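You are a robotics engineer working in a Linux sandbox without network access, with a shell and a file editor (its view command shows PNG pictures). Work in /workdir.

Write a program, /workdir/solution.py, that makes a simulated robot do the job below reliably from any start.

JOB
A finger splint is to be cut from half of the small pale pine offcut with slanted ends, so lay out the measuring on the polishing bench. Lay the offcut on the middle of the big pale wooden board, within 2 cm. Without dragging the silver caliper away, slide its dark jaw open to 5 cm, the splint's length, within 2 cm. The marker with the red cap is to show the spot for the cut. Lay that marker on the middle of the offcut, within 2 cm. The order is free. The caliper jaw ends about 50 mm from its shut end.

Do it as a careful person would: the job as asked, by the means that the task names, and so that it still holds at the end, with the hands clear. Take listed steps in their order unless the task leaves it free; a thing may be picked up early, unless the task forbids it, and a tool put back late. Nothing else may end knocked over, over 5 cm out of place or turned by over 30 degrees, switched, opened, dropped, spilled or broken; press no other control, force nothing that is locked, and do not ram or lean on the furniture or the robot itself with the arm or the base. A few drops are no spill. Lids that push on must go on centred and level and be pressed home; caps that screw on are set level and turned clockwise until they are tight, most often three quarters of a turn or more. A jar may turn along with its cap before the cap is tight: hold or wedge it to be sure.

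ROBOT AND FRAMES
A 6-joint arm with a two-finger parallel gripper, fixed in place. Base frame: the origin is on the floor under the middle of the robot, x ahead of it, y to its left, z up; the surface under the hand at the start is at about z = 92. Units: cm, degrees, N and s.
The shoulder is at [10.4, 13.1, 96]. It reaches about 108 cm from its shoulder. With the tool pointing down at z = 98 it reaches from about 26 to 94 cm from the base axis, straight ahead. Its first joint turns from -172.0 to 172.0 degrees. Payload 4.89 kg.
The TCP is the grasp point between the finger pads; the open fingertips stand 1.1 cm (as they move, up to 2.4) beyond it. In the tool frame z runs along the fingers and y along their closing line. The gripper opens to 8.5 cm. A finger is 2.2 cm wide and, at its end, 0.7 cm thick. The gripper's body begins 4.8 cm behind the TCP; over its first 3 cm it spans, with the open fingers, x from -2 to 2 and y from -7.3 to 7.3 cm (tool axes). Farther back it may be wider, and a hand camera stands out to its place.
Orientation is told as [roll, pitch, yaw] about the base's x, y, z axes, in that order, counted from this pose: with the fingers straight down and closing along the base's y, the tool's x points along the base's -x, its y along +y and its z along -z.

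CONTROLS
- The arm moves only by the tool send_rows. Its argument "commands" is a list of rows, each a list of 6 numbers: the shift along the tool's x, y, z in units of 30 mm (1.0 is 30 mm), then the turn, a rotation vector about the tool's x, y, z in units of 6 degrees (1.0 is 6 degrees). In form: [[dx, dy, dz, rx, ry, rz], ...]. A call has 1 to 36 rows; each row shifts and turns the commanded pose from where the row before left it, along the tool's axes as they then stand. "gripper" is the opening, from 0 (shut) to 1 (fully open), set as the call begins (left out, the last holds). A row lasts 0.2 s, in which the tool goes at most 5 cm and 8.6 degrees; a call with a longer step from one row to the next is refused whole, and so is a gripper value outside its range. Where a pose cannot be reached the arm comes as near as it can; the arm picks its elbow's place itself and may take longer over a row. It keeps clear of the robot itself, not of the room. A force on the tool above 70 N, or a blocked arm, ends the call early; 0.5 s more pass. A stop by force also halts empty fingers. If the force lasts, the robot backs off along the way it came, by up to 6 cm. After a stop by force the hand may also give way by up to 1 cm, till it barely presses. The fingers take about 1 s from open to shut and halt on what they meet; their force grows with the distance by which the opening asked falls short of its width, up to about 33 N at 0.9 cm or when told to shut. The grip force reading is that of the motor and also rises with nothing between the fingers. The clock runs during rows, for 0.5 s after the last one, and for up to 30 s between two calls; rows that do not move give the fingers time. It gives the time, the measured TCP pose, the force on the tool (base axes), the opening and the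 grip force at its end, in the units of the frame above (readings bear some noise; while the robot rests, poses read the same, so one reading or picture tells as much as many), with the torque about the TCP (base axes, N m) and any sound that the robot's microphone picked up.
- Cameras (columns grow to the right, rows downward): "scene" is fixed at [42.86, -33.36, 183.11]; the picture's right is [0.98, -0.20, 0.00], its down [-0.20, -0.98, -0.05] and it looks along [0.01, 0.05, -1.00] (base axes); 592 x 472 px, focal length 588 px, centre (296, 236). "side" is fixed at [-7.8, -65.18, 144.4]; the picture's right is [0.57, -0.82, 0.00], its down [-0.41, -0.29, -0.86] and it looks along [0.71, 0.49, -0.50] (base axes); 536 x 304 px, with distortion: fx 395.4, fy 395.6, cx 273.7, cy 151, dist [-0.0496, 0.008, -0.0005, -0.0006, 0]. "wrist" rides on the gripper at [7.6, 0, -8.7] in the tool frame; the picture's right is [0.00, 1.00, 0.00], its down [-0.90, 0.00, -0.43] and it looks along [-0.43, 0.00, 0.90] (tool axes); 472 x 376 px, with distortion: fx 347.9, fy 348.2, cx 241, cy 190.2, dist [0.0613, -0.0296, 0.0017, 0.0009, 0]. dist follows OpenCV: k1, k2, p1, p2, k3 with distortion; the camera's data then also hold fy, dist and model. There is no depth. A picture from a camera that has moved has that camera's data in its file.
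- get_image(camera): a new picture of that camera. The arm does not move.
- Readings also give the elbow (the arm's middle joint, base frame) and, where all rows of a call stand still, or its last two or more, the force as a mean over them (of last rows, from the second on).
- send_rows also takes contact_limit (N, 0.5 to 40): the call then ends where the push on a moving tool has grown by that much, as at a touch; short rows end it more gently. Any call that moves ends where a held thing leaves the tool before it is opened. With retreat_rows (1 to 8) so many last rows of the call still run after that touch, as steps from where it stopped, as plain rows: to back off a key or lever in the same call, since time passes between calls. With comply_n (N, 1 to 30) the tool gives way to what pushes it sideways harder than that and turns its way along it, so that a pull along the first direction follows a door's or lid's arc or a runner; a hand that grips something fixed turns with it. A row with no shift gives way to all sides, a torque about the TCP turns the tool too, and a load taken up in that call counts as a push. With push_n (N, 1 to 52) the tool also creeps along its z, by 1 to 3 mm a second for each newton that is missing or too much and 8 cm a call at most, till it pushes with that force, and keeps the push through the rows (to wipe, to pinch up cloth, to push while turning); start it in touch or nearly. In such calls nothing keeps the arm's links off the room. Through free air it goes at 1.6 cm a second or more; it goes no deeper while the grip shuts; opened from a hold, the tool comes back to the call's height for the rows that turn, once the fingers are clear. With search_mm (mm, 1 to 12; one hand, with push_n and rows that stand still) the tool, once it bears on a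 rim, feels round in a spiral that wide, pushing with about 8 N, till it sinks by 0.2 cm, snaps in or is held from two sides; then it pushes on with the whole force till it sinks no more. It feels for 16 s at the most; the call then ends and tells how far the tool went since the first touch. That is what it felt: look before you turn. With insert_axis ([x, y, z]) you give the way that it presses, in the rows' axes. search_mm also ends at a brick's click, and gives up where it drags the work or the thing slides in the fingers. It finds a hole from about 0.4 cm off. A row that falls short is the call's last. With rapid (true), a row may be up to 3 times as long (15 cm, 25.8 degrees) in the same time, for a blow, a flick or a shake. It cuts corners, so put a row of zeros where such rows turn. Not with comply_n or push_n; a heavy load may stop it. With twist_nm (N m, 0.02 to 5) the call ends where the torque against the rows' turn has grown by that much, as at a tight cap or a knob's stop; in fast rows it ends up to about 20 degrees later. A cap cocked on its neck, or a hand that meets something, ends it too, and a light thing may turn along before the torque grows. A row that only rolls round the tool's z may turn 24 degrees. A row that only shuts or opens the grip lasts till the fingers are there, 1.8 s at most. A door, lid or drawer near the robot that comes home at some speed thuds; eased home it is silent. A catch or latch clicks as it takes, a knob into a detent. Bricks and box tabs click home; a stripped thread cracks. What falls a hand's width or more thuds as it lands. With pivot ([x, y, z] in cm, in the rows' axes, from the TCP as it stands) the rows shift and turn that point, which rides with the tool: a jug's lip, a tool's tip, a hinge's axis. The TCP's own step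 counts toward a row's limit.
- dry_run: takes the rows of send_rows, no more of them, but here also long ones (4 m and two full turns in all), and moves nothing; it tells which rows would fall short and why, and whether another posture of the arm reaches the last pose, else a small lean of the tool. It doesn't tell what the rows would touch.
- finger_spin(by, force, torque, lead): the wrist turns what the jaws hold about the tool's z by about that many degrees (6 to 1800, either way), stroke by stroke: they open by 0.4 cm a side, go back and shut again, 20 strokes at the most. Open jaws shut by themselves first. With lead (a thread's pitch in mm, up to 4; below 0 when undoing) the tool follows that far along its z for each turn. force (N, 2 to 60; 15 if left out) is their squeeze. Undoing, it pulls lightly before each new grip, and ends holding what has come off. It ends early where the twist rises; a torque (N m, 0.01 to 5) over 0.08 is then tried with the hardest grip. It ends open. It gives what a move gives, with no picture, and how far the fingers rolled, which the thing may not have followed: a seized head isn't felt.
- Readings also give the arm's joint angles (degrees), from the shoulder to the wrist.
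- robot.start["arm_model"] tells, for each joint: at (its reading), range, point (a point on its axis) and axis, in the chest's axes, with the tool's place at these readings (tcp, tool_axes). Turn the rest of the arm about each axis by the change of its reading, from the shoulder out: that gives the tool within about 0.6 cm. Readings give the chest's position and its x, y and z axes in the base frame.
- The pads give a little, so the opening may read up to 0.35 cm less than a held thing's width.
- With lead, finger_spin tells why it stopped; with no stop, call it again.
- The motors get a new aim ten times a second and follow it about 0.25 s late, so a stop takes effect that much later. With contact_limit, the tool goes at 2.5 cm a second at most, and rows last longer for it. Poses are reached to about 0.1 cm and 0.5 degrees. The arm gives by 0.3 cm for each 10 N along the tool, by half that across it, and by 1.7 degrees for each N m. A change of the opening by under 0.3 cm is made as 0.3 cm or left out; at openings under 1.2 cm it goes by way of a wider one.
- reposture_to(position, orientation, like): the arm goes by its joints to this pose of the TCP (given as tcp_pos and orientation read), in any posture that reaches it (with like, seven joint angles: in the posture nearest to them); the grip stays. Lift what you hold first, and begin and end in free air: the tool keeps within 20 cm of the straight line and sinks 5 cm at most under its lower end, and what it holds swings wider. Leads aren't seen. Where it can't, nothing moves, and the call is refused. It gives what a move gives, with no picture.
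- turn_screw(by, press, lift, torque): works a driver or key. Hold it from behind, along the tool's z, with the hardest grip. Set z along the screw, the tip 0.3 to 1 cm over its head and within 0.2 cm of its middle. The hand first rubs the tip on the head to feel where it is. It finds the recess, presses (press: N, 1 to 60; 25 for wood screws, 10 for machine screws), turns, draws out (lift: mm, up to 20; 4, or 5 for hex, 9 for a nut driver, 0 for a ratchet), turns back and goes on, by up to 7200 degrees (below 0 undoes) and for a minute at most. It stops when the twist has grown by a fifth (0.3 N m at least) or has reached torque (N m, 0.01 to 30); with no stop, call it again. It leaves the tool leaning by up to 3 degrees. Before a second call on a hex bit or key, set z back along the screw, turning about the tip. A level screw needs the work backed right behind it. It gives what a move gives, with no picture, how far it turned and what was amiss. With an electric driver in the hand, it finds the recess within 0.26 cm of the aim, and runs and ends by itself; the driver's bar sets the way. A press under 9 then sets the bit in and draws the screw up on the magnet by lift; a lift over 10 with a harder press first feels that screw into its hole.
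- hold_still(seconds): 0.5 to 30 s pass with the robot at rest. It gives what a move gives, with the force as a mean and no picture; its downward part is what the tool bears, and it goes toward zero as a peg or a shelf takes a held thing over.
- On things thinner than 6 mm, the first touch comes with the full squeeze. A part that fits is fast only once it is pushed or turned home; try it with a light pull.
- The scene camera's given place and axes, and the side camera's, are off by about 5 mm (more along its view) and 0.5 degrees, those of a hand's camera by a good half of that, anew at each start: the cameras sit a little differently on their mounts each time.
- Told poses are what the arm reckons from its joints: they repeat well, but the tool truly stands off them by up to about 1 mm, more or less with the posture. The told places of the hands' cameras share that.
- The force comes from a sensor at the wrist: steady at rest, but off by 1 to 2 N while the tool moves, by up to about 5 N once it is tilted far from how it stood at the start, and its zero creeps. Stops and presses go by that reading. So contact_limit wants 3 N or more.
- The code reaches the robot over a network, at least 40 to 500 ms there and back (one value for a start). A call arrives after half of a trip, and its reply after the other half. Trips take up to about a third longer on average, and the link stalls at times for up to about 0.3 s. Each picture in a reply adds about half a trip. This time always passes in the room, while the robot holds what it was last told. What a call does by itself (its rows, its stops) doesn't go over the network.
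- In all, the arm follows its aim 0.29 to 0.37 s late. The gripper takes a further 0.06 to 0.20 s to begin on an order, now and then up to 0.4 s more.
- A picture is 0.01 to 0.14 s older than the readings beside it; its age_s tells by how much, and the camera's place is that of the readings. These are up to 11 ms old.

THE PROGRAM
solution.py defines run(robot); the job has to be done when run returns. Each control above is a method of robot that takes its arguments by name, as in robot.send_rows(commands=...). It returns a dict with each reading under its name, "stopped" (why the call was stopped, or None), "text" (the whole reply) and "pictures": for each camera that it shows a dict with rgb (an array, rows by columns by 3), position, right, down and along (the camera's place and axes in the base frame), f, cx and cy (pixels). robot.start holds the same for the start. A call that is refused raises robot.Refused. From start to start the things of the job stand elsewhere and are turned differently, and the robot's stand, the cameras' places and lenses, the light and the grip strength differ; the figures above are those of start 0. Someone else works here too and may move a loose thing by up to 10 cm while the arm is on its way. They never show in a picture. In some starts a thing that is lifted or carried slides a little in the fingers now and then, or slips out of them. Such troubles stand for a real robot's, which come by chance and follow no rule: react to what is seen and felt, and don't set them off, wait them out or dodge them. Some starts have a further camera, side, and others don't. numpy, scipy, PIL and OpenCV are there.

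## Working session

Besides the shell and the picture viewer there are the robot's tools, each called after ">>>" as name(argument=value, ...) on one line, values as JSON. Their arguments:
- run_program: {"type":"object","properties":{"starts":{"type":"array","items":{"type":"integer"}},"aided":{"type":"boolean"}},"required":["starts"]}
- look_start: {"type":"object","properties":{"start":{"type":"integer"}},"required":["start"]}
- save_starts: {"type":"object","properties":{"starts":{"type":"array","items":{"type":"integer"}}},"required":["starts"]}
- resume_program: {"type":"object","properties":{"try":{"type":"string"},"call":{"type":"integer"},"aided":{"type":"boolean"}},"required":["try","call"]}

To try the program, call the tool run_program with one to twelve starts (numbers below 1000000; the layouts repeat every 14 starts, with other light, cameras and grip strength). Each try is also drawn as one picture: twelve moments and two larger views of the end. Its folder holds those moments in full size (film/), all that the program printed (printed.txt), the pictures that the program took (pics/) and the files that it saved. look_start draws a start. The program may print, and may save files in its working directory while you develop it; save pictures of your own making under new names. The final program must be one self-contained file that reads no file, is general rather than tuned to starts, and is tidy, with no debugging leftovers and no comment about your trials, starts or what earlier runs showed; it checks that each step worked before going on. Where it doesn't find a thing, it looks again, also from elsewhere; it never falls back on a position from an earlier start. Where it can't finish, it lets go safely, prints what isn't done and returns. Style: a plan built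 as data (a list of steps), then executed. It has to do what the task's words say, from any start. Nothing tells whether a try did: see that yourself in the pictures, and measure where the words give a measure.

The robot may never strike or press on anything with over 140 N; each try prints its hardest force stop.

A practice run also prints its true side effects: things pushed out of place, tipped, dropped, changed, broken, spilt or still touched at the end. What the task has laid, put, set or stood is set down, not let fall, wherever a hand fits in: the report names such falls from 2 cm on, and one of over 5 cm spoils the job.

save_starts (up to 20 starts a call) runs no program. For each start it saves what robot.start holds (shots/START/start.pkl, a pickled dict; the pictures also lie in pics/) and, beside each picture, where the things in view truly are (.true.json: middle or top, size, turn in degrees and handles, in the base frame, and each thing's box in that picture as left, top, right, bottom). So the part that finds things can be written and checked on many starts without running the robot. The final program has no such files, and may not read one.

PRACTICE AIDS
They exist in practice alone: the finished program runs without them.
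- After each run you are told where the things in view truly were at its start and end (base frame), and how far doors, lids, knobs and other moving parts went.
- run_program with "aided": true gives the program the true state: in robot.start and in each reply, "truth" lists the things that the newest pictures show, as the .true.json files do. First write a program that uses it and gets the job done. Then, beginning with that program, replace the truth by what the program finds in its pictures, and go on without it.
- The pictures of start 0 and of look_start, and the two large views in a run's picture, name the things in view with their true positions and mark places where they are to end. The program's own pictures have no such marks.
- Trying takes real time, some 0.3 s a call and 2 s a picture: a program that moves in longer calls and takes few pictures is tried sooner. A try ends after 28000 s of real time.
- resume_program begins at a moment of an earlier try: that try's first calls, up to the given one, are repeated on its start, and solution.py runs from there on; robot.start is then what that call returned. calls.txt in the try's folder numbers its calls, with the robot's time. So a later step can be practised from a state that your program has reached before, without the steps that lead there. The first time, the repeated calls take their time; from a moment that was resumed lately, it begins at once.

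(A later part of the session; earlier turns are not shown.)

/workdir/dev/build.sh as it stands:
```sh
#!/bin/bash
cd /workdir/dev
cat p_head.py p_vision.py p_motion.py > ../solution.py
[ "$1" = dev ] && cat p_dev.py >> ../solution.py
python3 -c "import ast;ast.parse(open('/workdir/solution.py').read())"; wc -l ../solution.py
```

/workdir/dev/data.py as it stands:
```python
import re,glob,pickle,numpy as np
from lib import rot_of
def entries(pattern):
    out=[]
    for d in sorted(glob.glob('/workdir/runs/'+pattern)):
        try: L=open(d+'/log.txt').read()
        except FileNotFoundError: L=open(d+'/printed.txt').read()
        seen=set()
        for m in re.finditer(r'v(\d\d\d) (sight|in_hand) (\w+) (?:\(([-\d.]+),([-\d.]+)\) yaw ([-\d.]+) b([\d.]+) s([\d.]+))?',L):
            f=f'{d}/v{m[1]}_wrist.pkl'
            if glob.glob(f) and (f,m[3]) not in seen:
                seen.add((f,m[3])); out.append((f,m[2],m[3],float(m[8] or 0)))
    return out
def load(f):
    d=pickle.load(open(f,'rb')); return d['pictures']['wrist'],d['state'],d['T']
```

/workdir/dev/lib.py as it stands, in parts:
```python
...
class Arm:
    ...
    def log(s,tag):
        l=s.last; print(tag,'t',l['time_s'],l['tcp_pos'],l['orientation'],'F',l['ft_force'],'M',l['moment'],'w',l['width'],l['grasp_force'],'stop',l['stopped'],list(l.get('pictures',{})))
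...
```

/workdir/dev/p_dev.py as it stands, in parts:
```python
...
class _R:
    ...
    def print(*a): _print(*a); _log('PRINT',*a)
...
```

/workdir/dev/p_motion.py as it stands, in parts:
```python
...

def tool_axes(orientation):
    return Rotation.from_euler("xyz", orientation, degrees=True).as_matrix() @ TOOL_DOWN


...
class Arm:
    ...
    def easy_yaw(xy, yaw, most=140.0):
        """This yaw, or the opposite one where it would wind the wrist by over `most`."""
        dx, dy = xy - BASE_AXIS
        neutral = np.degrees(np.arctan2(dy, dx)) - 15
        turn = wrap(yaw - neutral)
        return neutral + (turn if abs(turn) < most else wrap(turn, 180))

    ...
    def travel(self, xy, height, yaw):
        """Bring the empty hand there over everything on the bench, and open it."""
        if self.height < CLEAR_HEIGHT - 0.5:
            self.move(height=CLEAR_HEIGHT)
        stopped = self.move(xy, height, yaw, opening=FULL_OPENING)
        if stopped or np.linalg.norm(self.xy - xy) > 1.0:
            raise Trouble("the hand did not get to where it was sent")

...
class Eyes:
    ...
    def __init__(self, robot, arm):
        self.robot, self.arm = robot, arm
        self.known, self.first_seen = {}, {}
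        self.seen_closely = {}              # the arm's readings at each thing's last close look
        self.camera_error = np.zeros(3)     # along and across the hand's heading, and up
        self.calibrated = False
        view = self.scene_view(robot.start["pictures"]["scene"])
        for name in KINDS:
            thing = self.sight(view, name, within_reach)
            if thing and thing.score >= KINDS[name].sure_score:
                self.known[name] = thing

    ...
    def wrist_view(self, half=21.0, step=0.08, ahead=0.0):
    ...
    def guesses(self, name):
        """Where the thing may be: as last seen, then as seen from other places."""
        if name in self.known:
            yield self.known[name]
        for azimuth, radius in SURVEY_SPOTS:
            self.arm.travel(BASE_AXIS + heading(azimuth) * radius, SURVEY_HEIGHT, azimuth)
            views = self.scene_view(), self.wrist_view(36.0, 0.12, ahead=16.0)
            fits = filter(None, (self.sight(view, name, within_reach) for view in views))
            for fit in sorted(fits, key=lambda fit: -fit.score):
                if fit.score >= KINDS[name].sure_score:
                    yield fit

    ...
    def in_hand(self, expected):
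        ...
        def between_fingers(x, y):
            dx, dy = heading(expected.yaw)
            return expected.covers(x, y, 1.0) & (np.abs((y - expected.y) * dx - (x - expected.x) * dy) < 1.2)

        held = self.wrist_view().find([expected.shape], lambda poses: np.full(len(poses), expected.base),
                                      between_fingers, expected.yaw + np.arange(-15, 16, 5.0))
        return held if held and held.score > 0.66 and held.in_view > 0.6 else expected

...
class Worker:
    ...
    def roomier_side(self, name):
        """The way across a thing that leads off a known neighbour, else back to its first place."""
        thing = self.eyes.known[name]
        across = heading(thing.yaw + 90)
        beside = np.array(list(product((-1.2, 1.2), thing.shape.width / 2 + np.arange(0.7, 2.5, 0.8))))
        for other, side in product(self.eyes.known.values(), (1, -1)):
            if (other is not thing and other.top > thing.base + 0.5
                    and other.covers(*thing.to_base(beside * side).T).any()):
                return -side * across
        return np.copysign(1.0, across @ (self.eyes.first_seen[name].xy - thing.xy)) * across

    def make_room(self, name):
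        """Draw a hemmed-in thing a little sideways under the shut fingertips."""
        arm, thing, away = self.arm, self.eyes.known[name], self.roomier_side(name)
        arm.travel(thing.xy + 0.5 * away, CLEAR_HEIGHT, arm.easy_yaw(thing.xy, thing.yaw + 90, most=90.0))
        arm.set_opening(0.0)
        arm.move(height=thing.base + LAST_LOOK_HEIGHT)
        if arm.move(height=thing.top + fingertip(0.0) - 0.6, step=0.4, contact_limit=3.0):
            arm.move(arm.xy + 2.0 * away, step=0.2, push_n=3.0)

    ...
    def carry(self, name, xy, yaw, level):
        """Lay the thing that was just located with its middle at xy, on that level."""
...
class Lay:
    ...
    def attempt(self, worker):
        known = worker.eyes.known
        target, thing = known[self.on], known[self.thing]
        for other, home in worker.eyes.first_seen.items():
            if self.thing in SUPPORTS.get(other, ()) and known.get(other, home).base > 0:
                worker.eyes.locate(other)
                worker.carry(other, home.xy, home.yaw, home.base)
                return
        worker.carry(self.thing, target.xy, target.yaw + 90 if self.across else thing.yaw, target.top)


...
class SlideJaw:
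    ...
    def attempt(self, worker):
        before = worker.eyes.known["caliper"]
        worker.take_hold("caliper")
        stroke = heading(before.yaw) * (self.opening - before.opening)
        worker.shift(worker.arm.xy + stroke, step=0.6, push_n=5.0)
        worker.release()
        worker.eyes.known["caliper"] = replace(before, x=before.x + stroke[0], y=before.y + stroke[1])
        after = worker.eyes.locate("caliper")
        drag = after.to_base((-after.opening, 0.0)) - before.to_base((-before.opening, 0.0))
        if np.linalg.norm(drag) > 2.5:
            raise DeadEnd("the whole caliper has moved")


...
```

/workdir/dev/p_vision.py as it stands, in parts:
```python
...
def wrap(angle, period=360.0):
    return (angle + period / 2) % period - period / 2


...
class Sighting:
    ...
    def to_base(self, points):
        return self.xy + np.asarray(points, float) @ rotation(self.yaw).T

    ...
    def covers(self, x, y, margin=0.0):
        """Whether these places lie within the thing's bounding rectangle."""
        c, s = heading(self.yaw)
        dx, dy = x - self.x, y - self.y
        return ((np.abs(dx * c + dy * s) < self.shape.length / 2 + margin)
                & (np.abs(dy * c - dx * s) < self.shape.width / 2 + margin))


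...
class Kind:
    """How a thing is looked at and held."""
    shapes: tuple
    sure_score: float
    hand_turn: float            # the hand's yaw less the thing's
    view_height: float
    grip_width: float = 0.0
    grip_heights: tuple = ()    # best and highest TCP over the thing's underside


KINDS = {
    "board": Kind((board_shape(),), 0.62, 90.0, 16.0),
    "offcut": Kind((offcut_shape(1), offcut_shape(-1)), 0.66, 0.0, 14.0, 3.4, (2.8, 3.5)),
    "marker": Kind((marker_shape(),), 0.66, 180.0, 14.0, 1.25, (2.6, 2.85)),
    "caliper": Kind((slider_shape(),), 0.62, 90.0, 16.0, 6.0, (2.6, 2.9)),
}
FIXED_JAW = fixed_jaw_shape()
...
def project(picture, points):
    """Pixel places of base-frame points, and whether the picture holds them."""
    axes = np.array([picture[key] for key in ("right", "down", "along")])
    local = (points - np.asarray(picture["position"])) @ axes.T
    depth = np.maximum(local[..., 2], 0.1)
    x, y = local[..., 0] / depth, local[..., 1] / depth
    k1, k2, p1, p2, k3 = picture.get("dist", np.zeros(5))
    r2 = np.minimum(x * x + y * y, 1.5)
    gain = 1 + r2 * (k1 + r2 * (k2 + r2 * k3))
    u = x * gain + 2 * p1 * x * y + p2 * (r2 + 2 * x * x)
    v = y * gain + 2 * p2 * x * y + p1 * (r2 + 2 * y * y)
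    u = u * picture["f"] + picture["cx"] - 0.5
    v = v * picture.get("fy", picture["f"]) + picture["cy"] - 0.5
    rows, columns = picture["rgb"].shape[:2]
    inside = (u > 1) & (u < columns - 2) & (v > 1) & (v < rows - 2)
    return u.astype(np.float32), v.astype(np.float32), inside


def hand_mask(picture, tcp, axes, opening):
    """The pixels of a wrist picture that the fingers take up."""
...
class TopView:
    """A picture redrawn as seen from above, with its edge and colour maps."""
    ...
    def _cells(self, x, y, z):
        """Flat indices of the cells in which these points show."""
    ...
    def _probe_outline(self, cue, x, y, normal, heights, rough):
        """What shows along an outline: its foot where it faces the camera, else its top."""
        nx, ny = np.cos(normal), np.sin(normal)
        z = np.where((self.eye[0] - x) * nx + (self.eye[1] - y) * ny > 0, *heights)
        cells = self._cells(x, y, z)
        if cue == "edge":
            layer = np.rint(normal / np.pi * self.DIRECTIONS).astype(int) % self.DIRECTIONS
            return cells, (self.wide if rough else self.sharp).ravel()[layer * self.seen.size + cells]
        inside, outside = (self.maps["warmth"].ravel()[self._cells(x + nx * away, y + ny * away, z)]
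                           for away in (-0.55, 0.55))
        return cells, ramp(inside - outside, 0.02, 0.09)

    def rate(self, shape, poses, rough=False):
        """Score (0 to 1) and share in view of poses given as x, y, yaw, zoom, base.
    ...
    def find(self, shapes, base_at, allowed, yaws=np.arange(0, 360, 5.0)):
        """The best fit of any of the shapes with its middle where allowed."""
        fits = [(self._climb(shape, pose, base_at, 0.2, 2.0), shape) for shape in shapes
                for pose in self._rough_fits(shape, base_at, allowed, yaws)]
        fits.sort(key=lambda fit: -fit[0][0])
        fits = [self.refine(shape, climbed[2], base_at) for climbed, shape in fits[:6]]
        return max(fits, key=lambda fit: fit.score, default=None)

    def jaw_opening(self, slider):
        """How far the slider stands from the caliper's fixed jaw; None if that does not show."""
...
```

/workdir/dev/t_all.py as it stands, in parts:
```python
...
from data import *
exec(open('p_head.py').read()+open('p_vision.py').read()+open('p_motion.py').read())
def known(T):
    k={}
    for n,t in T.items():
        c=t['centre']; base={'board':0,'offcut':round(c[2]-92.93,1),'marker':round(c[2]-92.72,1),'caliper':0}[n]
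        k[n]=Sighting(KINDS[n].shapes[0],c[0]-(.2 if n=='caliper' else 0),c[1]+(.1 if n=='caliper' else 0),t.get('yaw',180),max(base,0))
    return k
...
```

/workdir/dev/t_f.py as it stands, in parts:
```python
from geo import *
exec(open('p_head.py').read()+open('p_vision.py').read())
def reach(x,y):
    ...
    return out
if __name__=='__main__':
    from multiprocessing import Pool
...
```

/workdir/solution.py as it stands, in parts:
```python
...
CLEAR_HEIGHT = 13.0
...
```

>>> run_program(starts=[3074,3078,40,751339], aided=true)

```text
start 3074: the program ran to its end; ended at 53 s after 28 calls; force stops 0; side effects: none; picture: runs/031_start3074/film.png
truly, at the start (base frame, cm): split pine offcut middle [49.0, -25.8, 92.9], turned -90.0 degrees; bare maple board middle [55.0, -37.0, 92.9], turned 180.0 degrees; caliper jaw middle [57.7, -57.1, 93.0], slid to -0.0 (shut 0.0, open 13.0); marker middle [50.9, -49.1, 92.8], turned 177.0 degrees; felt bob middle [46.9, -69.0, 93.1], turned -94.0 degrees; slide caliper middle [51.0, -58.7, 92.2], turned 180.0 degrees; hex nut middle [47.7, -72.8, 92.4], turned 59.0 degrees
truly, at the end (base frame, cm): split pine offcut middle [49.0, -25.8, 92.9], turned -90.0 degrees; bare maple board middle [55.0, -37.0, 92.9], turned 180.0 degrees; caliper jaw middle [57.7, -57.1, 93.0], slid to -0.0 (shut 0.0, open 13.0); marker middle [50.9, -49.1, 92.8], turned 177.0 degrees; felt bob middle [46.9, -69.0, 93.1], turned -94.0 degrees; slide caliper middle [51.0, -58.7, 92.2], turned 180.0 degrees; hex nut middle [47.7, -72.8, 92.4], turned 59.0 degrees; sanding drum middle [59.6, -65.5, 92.7], turned 2.0 degrees; ball bearing middle [46.2, -81.5, 92.5], turned 7.0 degrees; rag middle [62.7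, -73.1, 93.3], its own corners [[69.6, -77.3, 93.4], [62.6, -77.2, 92.1], [59.8, -79.7, 92.1], [53.6, -67.9, 92.1]], 47% lying open; marker middle [66.6, -46.8, 92.8], turned -168.0 degrees; polishing compound bar middle [70.2, -63.9, 93.3], turned -179.0 degrees; grinding point middle [70.9, -59.5, 92.4], turned 161.0 degrees; sanding drum middle [74.1, -56.4, 92.7], turned 152.0 degrees; grinding point middle [75.6, -61.7, 92.4], turned 113.0 degrees; polishing compound bar middle [84.0, -62.0, 119.9], turned -100.0 degrees
truly, parts that move: caliper jaw slides from 0 (shut) to 130 (open) mm: -0 at the start, -0 to -0 on the way, -0 at the end; rotary tool switch slides from 0 (shut) to 14 (open) mm: 0 at the start, 0 to 0 on the way, 0 at the end
offcut (12, 12) ['0.49/v1.00']
offcut (24, 28) ['0.51/v1.00']
offcut (-4, 26) ['0.31/v1.00']
marker (10.5, 19.3) ['0.54/v0.78']
marker (15, 16.6) ['0.52/v0.97']
marker (11.6, -9.8) ['0.26/v1.00']
caliper (-13, 8) ['0.58/v1.00 jaw', '0.63/v1.00']
caliper (-14, 22) ['0.60/v1.00', '0.63/v1.00']
caliper (10.5, 19.3) ['0.48/v1.00']
caliper (-13, -22) ['0.58/v1.00', '0.54/v1.00']

start 3078: the program ran to its end; ended at 58 s after 30 calls; force stops 0; side effects: none; picture: runs/031_start3078/film.png
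truly, at the start (base frame, cm): split pine offcut middle [49.0, -15.8, 92.9], turned -90.0 degrees; bare maple board middle [55.0, -27.0, 92.9], turned 180.0 degrees; caliper jaw middle [57.7, -47.1, 93.0], slid to -0.0 (shut 0.0, open 13.0); marker middle [48.9, -39.5, 92.8], turned 177.0 degrees; slide caliper middle [51.0, -48.7, 92.2], turned 180.0 degrees; felt bob middle [46.9, -59.0, 93.1], turned -94.0 degrees; hex nut middle [47.7, -62.8, 92.4], turned 59.0 degrees
truly, at the end (base frame, cm): split pine offcut middle [49.0, -15.8, 92.9], turned -90.0 degrees; bare maple board middle [55.0, -27.0, 92.9], turned 180.0 degrees; caliper jaw middle [57.7, -47.1, 93.0], slid to -0.0 (shut 0.0, open 13.0); marker middle [48.9, -39.5, 92.8], turned 177.0 degrees; felt bob middle [46.9, -59.0, 93.1], turned -94.0 degrees; slide caliper middle [51.0, -48.7, 92.2], turned 180.0 degrees; hex nut middle [47.7, -62.8, 92.4], turned 59.0 degrees; sanding drum middle [59.6, -55.5, 92.7], turned 2.0 degrees; ball bearing middle [46.2, -71.5, 92.5], turned 7.0 degrees; rag middle [62.7, -63.1, 93.3], its own corners [[69.6, -67.3, 93.4], [62.6, -67.2, 92.1], [59.8, -69.7, 92.1], [53.6, -57.9, 92.1]], 47% lying open; marker middle [66.6, -36.8, 92.8], turned -168.0 degrees; polishing compound bar middle [70.2, -53.9, 93.3], turned -179.0 degrees; sanding drum middle [74.1, -46.4, 92.7], turned 152.0 degrees; screwdriver middle [44.6, -89.1, 93.5], turned -155.0 degrees; polishing pad box middle [54.0, -91.0, 113.1], turned -180.0 degrees; spray can middle [54.1, -91.2, 101.8], turned 180.0 degrees
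truly, parts that move: caliper jaw slides from 0 (shut) to 130 (open) mm: -0 at the start, -0 to -0 on the way, -0 at the end; rotary tool switch slides from 0 (shut) to 14 (open) mm: 0 at the start, 0 to 0 on the way, 0 at the end
offcut (12, 12) ['0.46/v1.00']
offcut (24, 28) ['0.51/v1.00']
offcut (-4, 26) ['0.29/v1.00']
marker (10.5, 19.3) ['0.53/v1.00']
marker (15, 16.6) ['0.56/v0.97', '0.50/v1.00']
marker (11.6, -9.8) ['0.24/v1.00']
caliper (-13, 8) ['0.64/v1.00 jaw', '0.65/v1.00']
caliper (-14, 22) ['0.63/v1.00', '0.70/v1.00 jaw']
caliper (10.5, 19.3) ['0.50/v1.00']
caliper (-13, -22) ['0.61/v1.00 jaw', '0.55/v1.00 jaw']

start 40: the program ran to its end; ended at 40 s after 26 calls; force stops 0; side effects: none; picture: runs/031_start40/film.png
truly, at the start (base frame, cm): split pine offcut middle [49.0, -15.8, 92.9], turned -90.0 degrees; bare maple board middle [55.0, -27.0, 92.9], turned 180.0 degrees; caliper jaw middle [57.7, -47.1, 93.0], slid to -0.0 (shut 0.0, open 13.0); marker middle [48.9, -39.5, 92.8], turned 177.0 degrees; rotary tool cord middle [60.2, 19.4, 118.5]; rotary tool switch middle [57.2, 19.0, 97.6], slid to 0.0 (shut 0.0, open 1.4); rotary tool middle [56.3, 19.0, 94.6], turned 180.0 degrees; sanding drum middle [61.0, 3.8, 92.7], turned -94.0 degrees; sanding drum middle [46.8, 6.0, 92.7], turned 148.0 degrees; pin punch middle [63.0, 1.1, 92.4], turned -153.0 degrees; grinding point middle [67.9, 5.2, 92.4], turned 144.0 degrees; wood block middle [51.0, -1.0, 92.6], turned 180.0 degrees; felt polishing bob middle [69.7, 19.0, 94.6], turned to -0.0 degrees (shut 0.0, open 360.0); hex nut middle [65.4, -3.5, 92.4], turned 106.0 degrees; felt bob middle [48.8, -7.8, 93.1], turned 75.0 degrees; ball bearing middle [76.1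, 13.5, 92.5], turned 83.0 degrees
truly, at the end (base frame, cm): split pine offcut middle [49.0, -15.8, 92.9], turned -90.0 degrees; bare maple board middle [55.0, -27.0, 92.9], turned 180.0 degrees; caliper jaw middle [57.7, -47.1, 93.0], slid to -0.0 (shut 0.0, open 13.0); marker middle [48.9, -39.5, 92.8], turned 177.0 degrees; slide caliper middle [51.0, -48.7, 92.2], turned 180.0 degrees; felt bob middle [46.9, -59.0, 93.1], turned -94.0 degrees; hex nut middle [47.6, -62.9, 92.4], turned 59.0 degrees; sanding drum middle [59.6, -55.5, 92.7], turned 2.0 degrees; ball bearing middle [46.1, -71.5, 92.5], turned 7.0 degrees; rag middle [62.7, -63.2, 93.3], its own corners [[69.5, -67.4, 93.4], [62.6, -67.2, 92.1], [59.7, -69.7, 92.1], [53.6, -58.0, 92.1]], 47% lying open; marker middle [66.6, -36.8, 92.8], turned -168.0 degrees; polishing compound bar middle [70.2, -54.0, 93.3], turned -179.0 degrees; grinding point middle [70.9, -49.5, 92.4], turned 161.0 degrees; sanding drum middle [74.0, -46.5, 92.7], turned 152.0 degrees; grinding point middle [75.6, -51.7, 92.4], turned 113.0 degrees; screwdriver middle [44.5, -89.2, 93.5], turned -155.0 degrees
truly, parts that move: caliper jaw slides from 0 (shut) to 130 (open) mm: -0 at the start, -0 to -0 on the way, -0 at the end; rotary tool switch slides from 0 (shut) to 14 (open) mm: 0 at the start, 0 to 0 on the way, 0 at the end; felt polishing bob turns from 0 (shut) to 360 (open) degrees: -0 at the start, -0 to -0 on the way, -0 at the end
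offcut (12, 12) ['0.48/v1.00']
offcut (24, 28) ['0.50/v1.00']
offcut (-4, 26) ['0.29/v0.69']
marker (10.5, 19.3) ['0.51/v1.00']
marker (15, 16.6) ['0.49/v1.00']
marker (11.6, -9.8) ['0.27/v0.99']
caliper (-13, 8) ['0.63/v1.00', '0.59/v1.00']
caliper (-14, 22) ['0.61/v1.00', '0.58/v1.00']
caliper (10.5, 19.3) ['0.51/v1.00 jaw']
caliper (-13, -22) ['0.53/v1.00 jaw']

start 751339: the program ran to its end; ended at 50 s after 26 calls; force stops 0; side effects: none; picture: runs/031_start751339/film.png
truly, at the start (base frame, cm): split pine offcut middle [49.0, -25.8, 92.9], turned -90.0 degrees; bare maple board middle [55.0, -37.0, 92.9], turned 180.0 degrees; caliper jaw middle [57.7, -57.1, 93.0], slid to -0.0 (shut 0.0, open 13.0); marker middle [52.4, -51.1, 92.8], turned 177.0 degrees; rotary tool cord middle [60.2, 9.5, 118.5]; rotary tool switch middle [57.1, 9.0, 97.6], slid to 0.0 (shut 0.0, open 1.4); sanding drum middle [61.0, -6.2, 92.7], turned -94.0 degrees; rotary tool middle [56.2, 9.0, 94.6], turned -180.0 degrees; wood block middle [51.0, -11.0, 92.6], turned 180.0 degrees; pin punch middle [63.0, -8.9, 92.4], turned -153.0 degrees; sanding drum middle [46.8, -4.0, 92.7], turned 148.0 degrees; grinding point middle [67.9, -4.7, 92.4], turned 144.0 degrees; hex nut middle [65.4, -13.5, 92.4], turned 106.0 degrees; felt bob middle [48.8, -17.7, 93.1], turned 75.0 degrees; felt polishing bob middle [69.7, 9.0, 94.6], turned to -0.0 degrees (shut 0.0, open 360.0); hand file middle [65.5, -17.7, 93.0], turned -168.0 degrees
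truly, at the end (base frame, cm): split pine offcut middle [49.0, -25.8, 92.9], turned -90.0 degrees; bare maple board middle [55.0, -37.0, 92.9], turned 180.0 degrees; caliper jaw middle [57.7, -57.1, 93.0], slid to -0.0 (shut 0.0, open 13.0); marker middle [52.4, -51.1, 92.8], turned 177.0 degrees; slide caliper middle [51.0, -58.7, 92.2], turned 180.0 degrees; felt bob middle [46.9, -69.0, 93.1], turned -94.0 degrees; hex nut middle [47.7, -72.8, 92.4], turned 59.0 degrees; sanding drum middle [59.6, -65.5, 92.7], turned 2.0 degrees; ball bearing middle [46.2, -81.5, 92.5], turned 7.0 degrees; rag middle [62.7, -73.1, 93.3], its own corners [[69.6, -77.3, 93.4], [62.6, -77.2, 92.1], [59.8, -79.7, 92.1], [53.6, -67.9, 92.1]], 47% lying open; marker middle [66.6, -46.8, 92.8], turned -168.0 degrees; grinding point middle [70.9, -59.5, 92.4], turned 161.0 degrees; polishing compound bar middle [70.2, -63.9, 93.3], turned -179.0 degrees; sanding drum middle [74.1, -56.4, 92.7], turned 152.0 degrees; screwdriver middle [44.6, -99.1, 93.5], turned -155.0 degrees; polishing compound bar middle [67.0, -25.0, 95.9], turned 175.0 degrees
truly, parts that move: caliper jaw slides from 0 (shut) to 130 (open) mm: -0 at the start, -0 to -0 on the way, -0 at the end; rotary tool switch slides from 0 (shut) to 14 (open) mm: 0 at the start, 0 to 0 on the way, 0 at the end; felt polishing bob turns from 0 (shut) to 360 (open) degrees: -0 at the start, -0 to -0 on the way, -0 at the end
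offcut (12, 12) ['0.51/v1.00']
offcut (24, 28) ['0.52/v1.00']
offcut (-4, 26) ['0.29/v1.00']
marker (10.5, 19.3) ['0.54/v0.86']
marker (15, 16.6) ['0.53/v0.97']
marker (11.6, -9.8) ['0.24/v1.00']
caliper (-13, 8) ['0.66/v0.98 jaw', '0.63/v1.00']
caliper (-14, 22) ['0.62/v1.00 jaw', '0.65/v1.00']
caliper (10.5, 19.3) ['0.49/v1.00']
caliper (-13, -22) ['0.55/v1.00 jaw']
```

```bash
cd /workdir/dev && cat > t_c.py <<'EOF'
import json,copy,sys
from data import *
exec(open('p_head.py').read()+open('p_vision.py').read()+open('p_motion.py').read())
flat=lambda P: np.zeros(len(P))
sh=KINDS['caliper'].shapes[0]
def feats(v,t):
    z=v.eye[2]-sh.height; pose=np.array([[t.x,t.y,t.yaw,1/(1-t.nearer/z),0]]); g=[]
    for gr in sh.groups:
        s2=copy.copy(sh); s2.groups=[gr]; g.append(v.rate(s2,pose)[0][0])
    ops=np.arange(-0.3,13.3,.04); P=np.array([(*t.to_base((-o,0)),t.yaw,1.,0) for o in ops]); sc,iv=v.rate(FIXED_JAW,P)
    L=np.log(v.rgb[...,1]+8).ravel()
    def br(xs,ys,z):
        q=t.to_base(list(product(xs,ys))); return L[v._cells(q[:,0],q[:,1],z)]
    beam=br(np.arange(3.6,9.5,.3),(-.5,0,.5),.4); sl=br(np.arange(-2.2,2.3,.5),(-.8,0,.8),1.6)
    return [t.score,*g,(sc*(iv>.8)).max(),np.median(beam)-np.median(sl),np.percentile(beam,80)-np.median(sl),sl.std()]
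def true(e):
    f,how,name,_=e; p,st,T=load(f); tcp=np.array(st['tcp_pos'])
    if 'caliper' not in T or np.linalg.norm(tcp[:2]-T['caliper']['centre'][:2])>3: return None
    v=TopView(p,tcp[:2],21,.08,hand_mask(p,tcp,tool_axes(st['orientation']),st['width']))
    t=v.find([sh],flat,lambda x,y:np.hypot(x-tcp[0],y-tcp[1])<5); return feats(v,t)
def false(f):
    p=json.load(open(f)); p['rgb']=cv2.imread(f.replace('json','png'))[...,::-1].copy()
    ax=np.array([p['right'],p['down'],p['along']]).T@np.linalg.inv(np.array([[0,1,0],[-.9,0,-.43],[-.43,0,.9]]).T)
    tcp=np.array(p['position'])-ax@[7.6,0,-8.7]
    v=TopView(p,tcp[:2],21,.08,hand_mask(p,tcp,ax,8.5))
    if tcp[0]>47: return None
    t=v.find([sh],flat,lambda x,y:(np.hypot(x-tcp[0],y-tcp[1])<10)&(x<45)); return feats(v,t) if t and t.in_view>.85 else None
if __name__=='__main__':
    from multiprocessing import Pool
    cv2.setNumThreads(1); P=Pool(2); np.set_printoptions(precision=2,suppress=True,linewidth=200)
    es=[e for pat in ('01[5-9]_*','02[0-2]_*','029_*','030_*') for e in entries(pat) if e[2]=='caliper']
    A=np.array([r for r in P.map(true,es) if r]); F=np.array([r for r in P.map(false,[f for f in glob.glob('/workdir/runs/031_*/pics/*wrist.json') if '000_' not in f]) if r])
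    print('score sides ends beam blade dark grey jaw med80 p80 std',len(A),len(F))
    for q in (0,2,10,50,100): print('true',q,np.percentile(A,q,axis=0))
    for r in F[np.argsort(-F[:,0])][:16]: print('false ',r)
EOF
time python3 t_c.py
```

```text
score sides ends beam blade dark grey jaw med80 p80 std 272 22
true 0 [0.68 0.45 0.47 0.45 0.42 0.72 0.89 0.13 0.1  0.37 0.05]
true 2 [0.69 0.54 0.58 0.51 0.48 0.73 0.98 0.19 0.19 0.41 0.06]
true 10 [0.73 0.63 0.68 0.6  0.55 0.8  1.   0.26 0.31 0.45 0.09]
true 50 [0.82 0.76 0.78 0.85 0.73 0.91 1.   0.61 0.46 0.67 0.17]
true 100 [0.89 0.89 0.94 0.94 0.91 1.   1.   0.84 1.25 1.35 0.58]
false  [0.7  0.87 0.65 0.58 0.44 0.97 0.91 0.33 0.58 0.76 0.43]
false  [0.66 0.63 0.44 0.63 0.53 1.   1.   0.3  0.58 0.63 0.61]
false  [ 0.66  0.64  0.46  0.73  0.39  0.94  1.    0.5  -0.07  0.5   0.63]
false  [0.66 0.62 0.51 0.68 0.41 0.94 1.   0.52 0.16 0.81 0.53]
false  [0.66 0.8  0.56 0.59 0.38 0.95 0.85 0.34 0.5  0.82 0.45]
false  [0.65 0.6  0.58 0.71 0.33 0.92 0.92 0.16 0.6  0.79 0.66]
false  [0.63 0.63 0.59 0.54 0.39 1.   0.95 0.29 0.55 0.86 0.51]
false  [0.63 0.71 0.39 0.61 0.39 0.98 0.92 0.21 0.61 0.89 0.47]
false  [0.62 0.76 0.5  0.6  0.28 0.97 0.88 0.13 0.85 0.99 0.63]
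false  [0.62 0.73 0.54 0.45 0.43 0.99 0.86 0.34 0.6  0.72 0.51]
false  [0.62 0.72 0.51 0.49 0.42 0.94 0.88 0.35 0.48 0.81 0.5 ]
false  [0.62 0.52 0.59 0.62 0.51 0.66 0.91 0.28 1.18 1.6  0.41]
false  [ 0.61  0.74  0.44  0.62  0.29  0.84  1.    0.25 -0.15  0.05  0.56]
false  [0.6  0.75 0.49 0.51 0.3  1.   0.9  0.3  0.42 0.87 0.52]
false  [0.6  0.58 0.5  0.6  0.31 0.95 0.96 0.48 0.33 0.7  0.54]
false  [0.6  0.59 0.31 0.57 0.5  0.98 0.96 0.32 0.68 0.72 0.63]
real	0m47.495s
user	1m19.897s
sys	0m8.508s
```

```bash
cd /workdir/dev && python3 - <<'EOF'
def sub(f,a,b,n=1):
    s=open(f).read(); assert s.count(a)==n,(f,a,s.count(a)); open(f,'w').write(s.replace(a,b))
sub('p_vision.py','''    sure_score: float
''','''    likely_score: float         # a fit from afar that is worth a close look
    sure_score: float           # a fit from close by that is taken for the thing
''')
sub('p_vision.py','0.62, 90.0, 16.0),','0.62, 0.64, 90.0, 16.0),')
sub('p_vision.py','0.66, 0.0, 14.0','0.66, 0.66, 0.0, 14.0')
sub('p_vision.py','0.66, 180.0, 14.0','0.66, 0.66, 180.0, 14.0')
sub('p_vision.py','0.62, 90.0, 16.0, 6.0','0.65, 0.72, 90.0, 16.0, 6.0')
sub('p_motion.py','thing.score >= KINDS[name].sure_score','thing.score >= KINDS[name].likely_score')
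sub('p_motion.py','fit.score >= KINDS[name].sure_score','fit.score >= KINDS[name].likely_score')
EOF
cat > t_c2.py <<'EOF'
import json,glob,re
from geo import *
exec(open('p_head.py').read()+open('p_vision.py').read()+open('p_motion.py').read())
flat=lambda P: np.zeros(len(P))
def one(f):
    p=json.load(open(f)); p['rgb']=cv2.imread(f.replace('json','png'))[...,::-1].copy()
    ax=np.array([p['right'],p['down'],p['along']]).T@np.linalg.inv(np.array([[0,1,0],[-.9,0,-.43],[-.43,0,.9]]).T)
    tcp=np.array(p['position'])-ax@[7.6,0,-8.7]
    yaw=np.degrees(np.arctan2(-ax[1,0],-ax[0,0]))
    if tcp[2]>112 or abs(wrap(yaw+90))>8 or min(abs(tcp[1]+y) for y in (47.1,52.1,57.1))>.8: return None
    v=TopView(p,tcp[:2],21,.08,hand_mask(p,tcp,ax,8.5 if tcp[2]>103 else 7.4))
    t=v.find(KINDS['caliper'].shapes,flat,lambda x,y:np.hypot(x-tcp[0],y-tcp[1])<13)
    return (tcp[2]>103,t.score,t.in_view,v.jaw_opening(t) is not None,f[14:])
if __name__=='__main__':
    from multiprocessing import Pool
    cv2.setNumThreads(1)
    R=[r for r in Pool(2).map(one,[f for f in glob.glob('/workdir/runs/0[23]*/pics/*wrist.json') if '000_' not in f and re.search('runs/(02[0-49]|030)',f)]) if r]
    for h in (True,False):
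        L=sorted([r for r in R if r[0]==h],key=lambda r:r[1]); print('hover' if h else 'low',len(L),np.percentile([r[1] for r in L],[0,2,10,50]).round(2),'no jaw',sum(not r[3] for r in L),[(round(float(r[1]),2),r[4]) for r in L[:3]])
EOF
python3 t_c2.py; N=board,offcut,marker,caliper; sed -i 's/sure_score/likely_score/' t_sc2.py; python3 t_sc2.py
```

```text
hover 127 [0.79 0.8  0.81 0.84] no jaw 0 [(0.79, '023_start2002/pics/077_wrist.json'), (0.8, '024_start598442/pics/060_wrist.json'), (0.8, '022_start37/pics/071_wrist.json')]
low 47 [0.74 0.74 0.76 0.79] no jaw 2 [(0.74, '029_start3036/pics/071_wrist.json'), (0.74, '021_start4/pics/064_wrist.json'), (0.75, '023_start2002/pics/081_wrist.json')]
board found 153 of 154 true score pct [0.68 0.83 0.91] false pct [0.46 0.53 0.61] t 0.43
   miss 3036 [0.75 0.57 0.58 1.   0.4  0.52]
offcut found 150 of 154 true score pct [0.72 0.86 0.91] false pct [0.57 0.65 0.72] t 0.98
   miss 12 [32.99  0.54  0.51  1.    0.54  1.02]
   miss 22 [1.65 0.61 0.62 1.   0.52 0.97]
   miss 3021 [1.78 0.66 0.66 1.   0.49 1.18]
   miss 3047 [35.81  0.56  0.55  1.    0.56  1.27]
marker found 152 of 154 true score pct [0.79 0.86 0.9 ] false pct [0.57 0.73 0.78] t 0.16
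   miss 65 [38.29  0.55  0.47  1.    0.55  0.18]
   miss 3036 [35.91  0.57  0.54  1.    0.57  0.18]
caliper found 154 of 154 true score pct [0.69 0.74 0.83] false pct [0.53 0.63 0.67] t 0.73
```

```bash
cd /workdir/dev && python3 - <<'EOF'
def sub(f,a,b,n=1):
    s=open(f).read(); assert s.count(a)==n,(f,a,s.count(a)); open(f,'w').write(s.replace(a,b))
sub('p_vision.py','''            return cells, (self.wide if rough else self.sharp).ravel()[layer * self.seen.size + cells]
        inside, outside = (self.maps["warmth"].ravel()[self._cells(x + nx * away, y + ny * away, z)]
                           for away in (-0.55, 0.55))
''','''            edges = self.wide if rough else self.sharp
            return cells, edges.ravel()[layer * self.seen.size + cells]
        warmth = self.maps["warmth"].ravel()
        inside, outside = (warmth[self._cells(x + nx * away, y + ny * away, z)]
                           for away in (-0.55, 0.55))
''')
sub('p_motion.py','''            return expected.covers(x, y, 1.0) & (np.abs((y - expected.y) * dx - (x - expected.x) * dy) < 1.2)

        held = self.wrist_view().find([expected.shape], lambda poses: np.full(len(poses), expected.base),
                                      between_fingers, expected.yaw + np.arange(-15, 16, 5.0))
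''','''            sideways = (y - expected.y) * dx - (x - expected.x) * dy
            return expected.covers(x, y, 1.0) & (np.abs(sideways) < 1.2)

        held = self.wrist_view().find(
            [expected.shape], lambda poses: np.full(len(poses), expected.base),
            between_fingers, expected.yaw + np.arange(-15, 16, 5.0))
''')
sub('p_motion.py','''        beside = np.array(list(product((-1.2, 1.2), thing.shape.width / 2 + np.arange(0.7, 2.5, 0.8))))
''','''        finger_lane = thing.shape.width / 2 + np.arange(0.7, 2.5, 0.8)
        beside = np.array(list(product((-1.2, 1.2), finger_lane)))
''')
sub('p_motion.py','''        arm.travel(thing.xy + 0.5 * away, CLEAR_HEIGHT, arm.easy_yaw(thing.xy, thing.yaw + 90, most=90.0))
''','''        yaw = arm.easy_yaw(thing.xy, thing.yaw + 90, most=90.0)
        arm.travel(thing.xy + 0.5 * away, CLEAR_HEIGHT, yaw)
''')
sub('p_motion.py','''        worker.carry(self.thing, target.xy, target.yaw + 90 if self.across else thing.yaw, target.top)
''','''        yaw = target.yaw + 90 if self.across else thing.yaw
        worker.carry(self.thing, target.xy, yaw, target.top)
''')
sub('p_motion.py','''        worker.eyes.known["caliper"] = replace(before, x=before.x + stroke[0], y=before.y + stroke[1])
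''','''        x, y = before.xy + stroke
        worker.eyes.known["caliper"] = replace(before, x=x, y=y)
''')
sub('p_motion.py','''        for other, home in worker.eyes.first_seen.items():
''','''        # Whatever already lies on the thing has to go back to the bench first.
        for other, home in worker.eyes.first_seen.items():
''')
EOF
./build.sh; cd ..; awk 'length>100{print FILENAME":"NR": "length}' solution.py; python3 -m pyflakes solution.py 2>&1 | head; grep -nE 'open\(|pickle|truth|debug|TODO' solution.py; sed -n 1,48p solution.py; cp solution.py dev/final_v3.py
```

```text
894 ../solution.py
python3.13: No module named pyflakes
"""Lay out the measuring for a finger splint on the polishing bench.

The pine offcut goes on the middle of the board, the red-capped marker across
the middle of the offcut, and the caliper's jaw is slid open to 5 cm.

Things are found by fitting their outlines to the pictures: roughly with the
scene camera, then closely with the wrist camera. Lengths are in cm, angles in
degrees, forces in N; heights are counted from the bench top.
"""
from dataclasses import dataclass, replace
from itertools import product

import cv2
import numpy as np
from scipy.spatial.transform import Rotation

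BENCH_Z = 92.0
BASE_AXIS = np.array([6.0, 0.0])
REACH = (28.0, 85.0)
TOOL_DOWN = np.diag([-1.0, 1.0, -1.0])
FULL_OPENING = 8.5

CLEAR_HEIGHT = 13.0
LAST_LOOK_HEIGHT = 7.0
FINGER_PLAY = 1.4
# Azimuth and radius of the places to search from: drawn in, which clears the
# scene camera's view, or out over the bench for the wrist camera.
SURVEY_SPOTS = ((-40.0, 36.0), (-45.0, 56.0), (-20.0, 52.0), (-15.0, 36.0), (-65.0, 36.0))
SURVEY_HEIGHT = 28.0

SPLINT_LENGTH = 5.0
JAW_TRAVEL = 13.0
JAW_TOLERANCE = 0.6
LAY_TOLERANCE = 1.2
ATTEMPTS = 6
ROUNDS = 3

# What each carried thing may lie on, from the bottom up.
SUPPORTS = {"offcut": ("board",), "marker": ("board", "offcut")}


# ---------------------------------------------------------------- geometry

def heading(yaw):
    return np.array([np.cos(np.radians(yaw)), np.sin(np.radians(yaw))])


def rotation(yaw):
```

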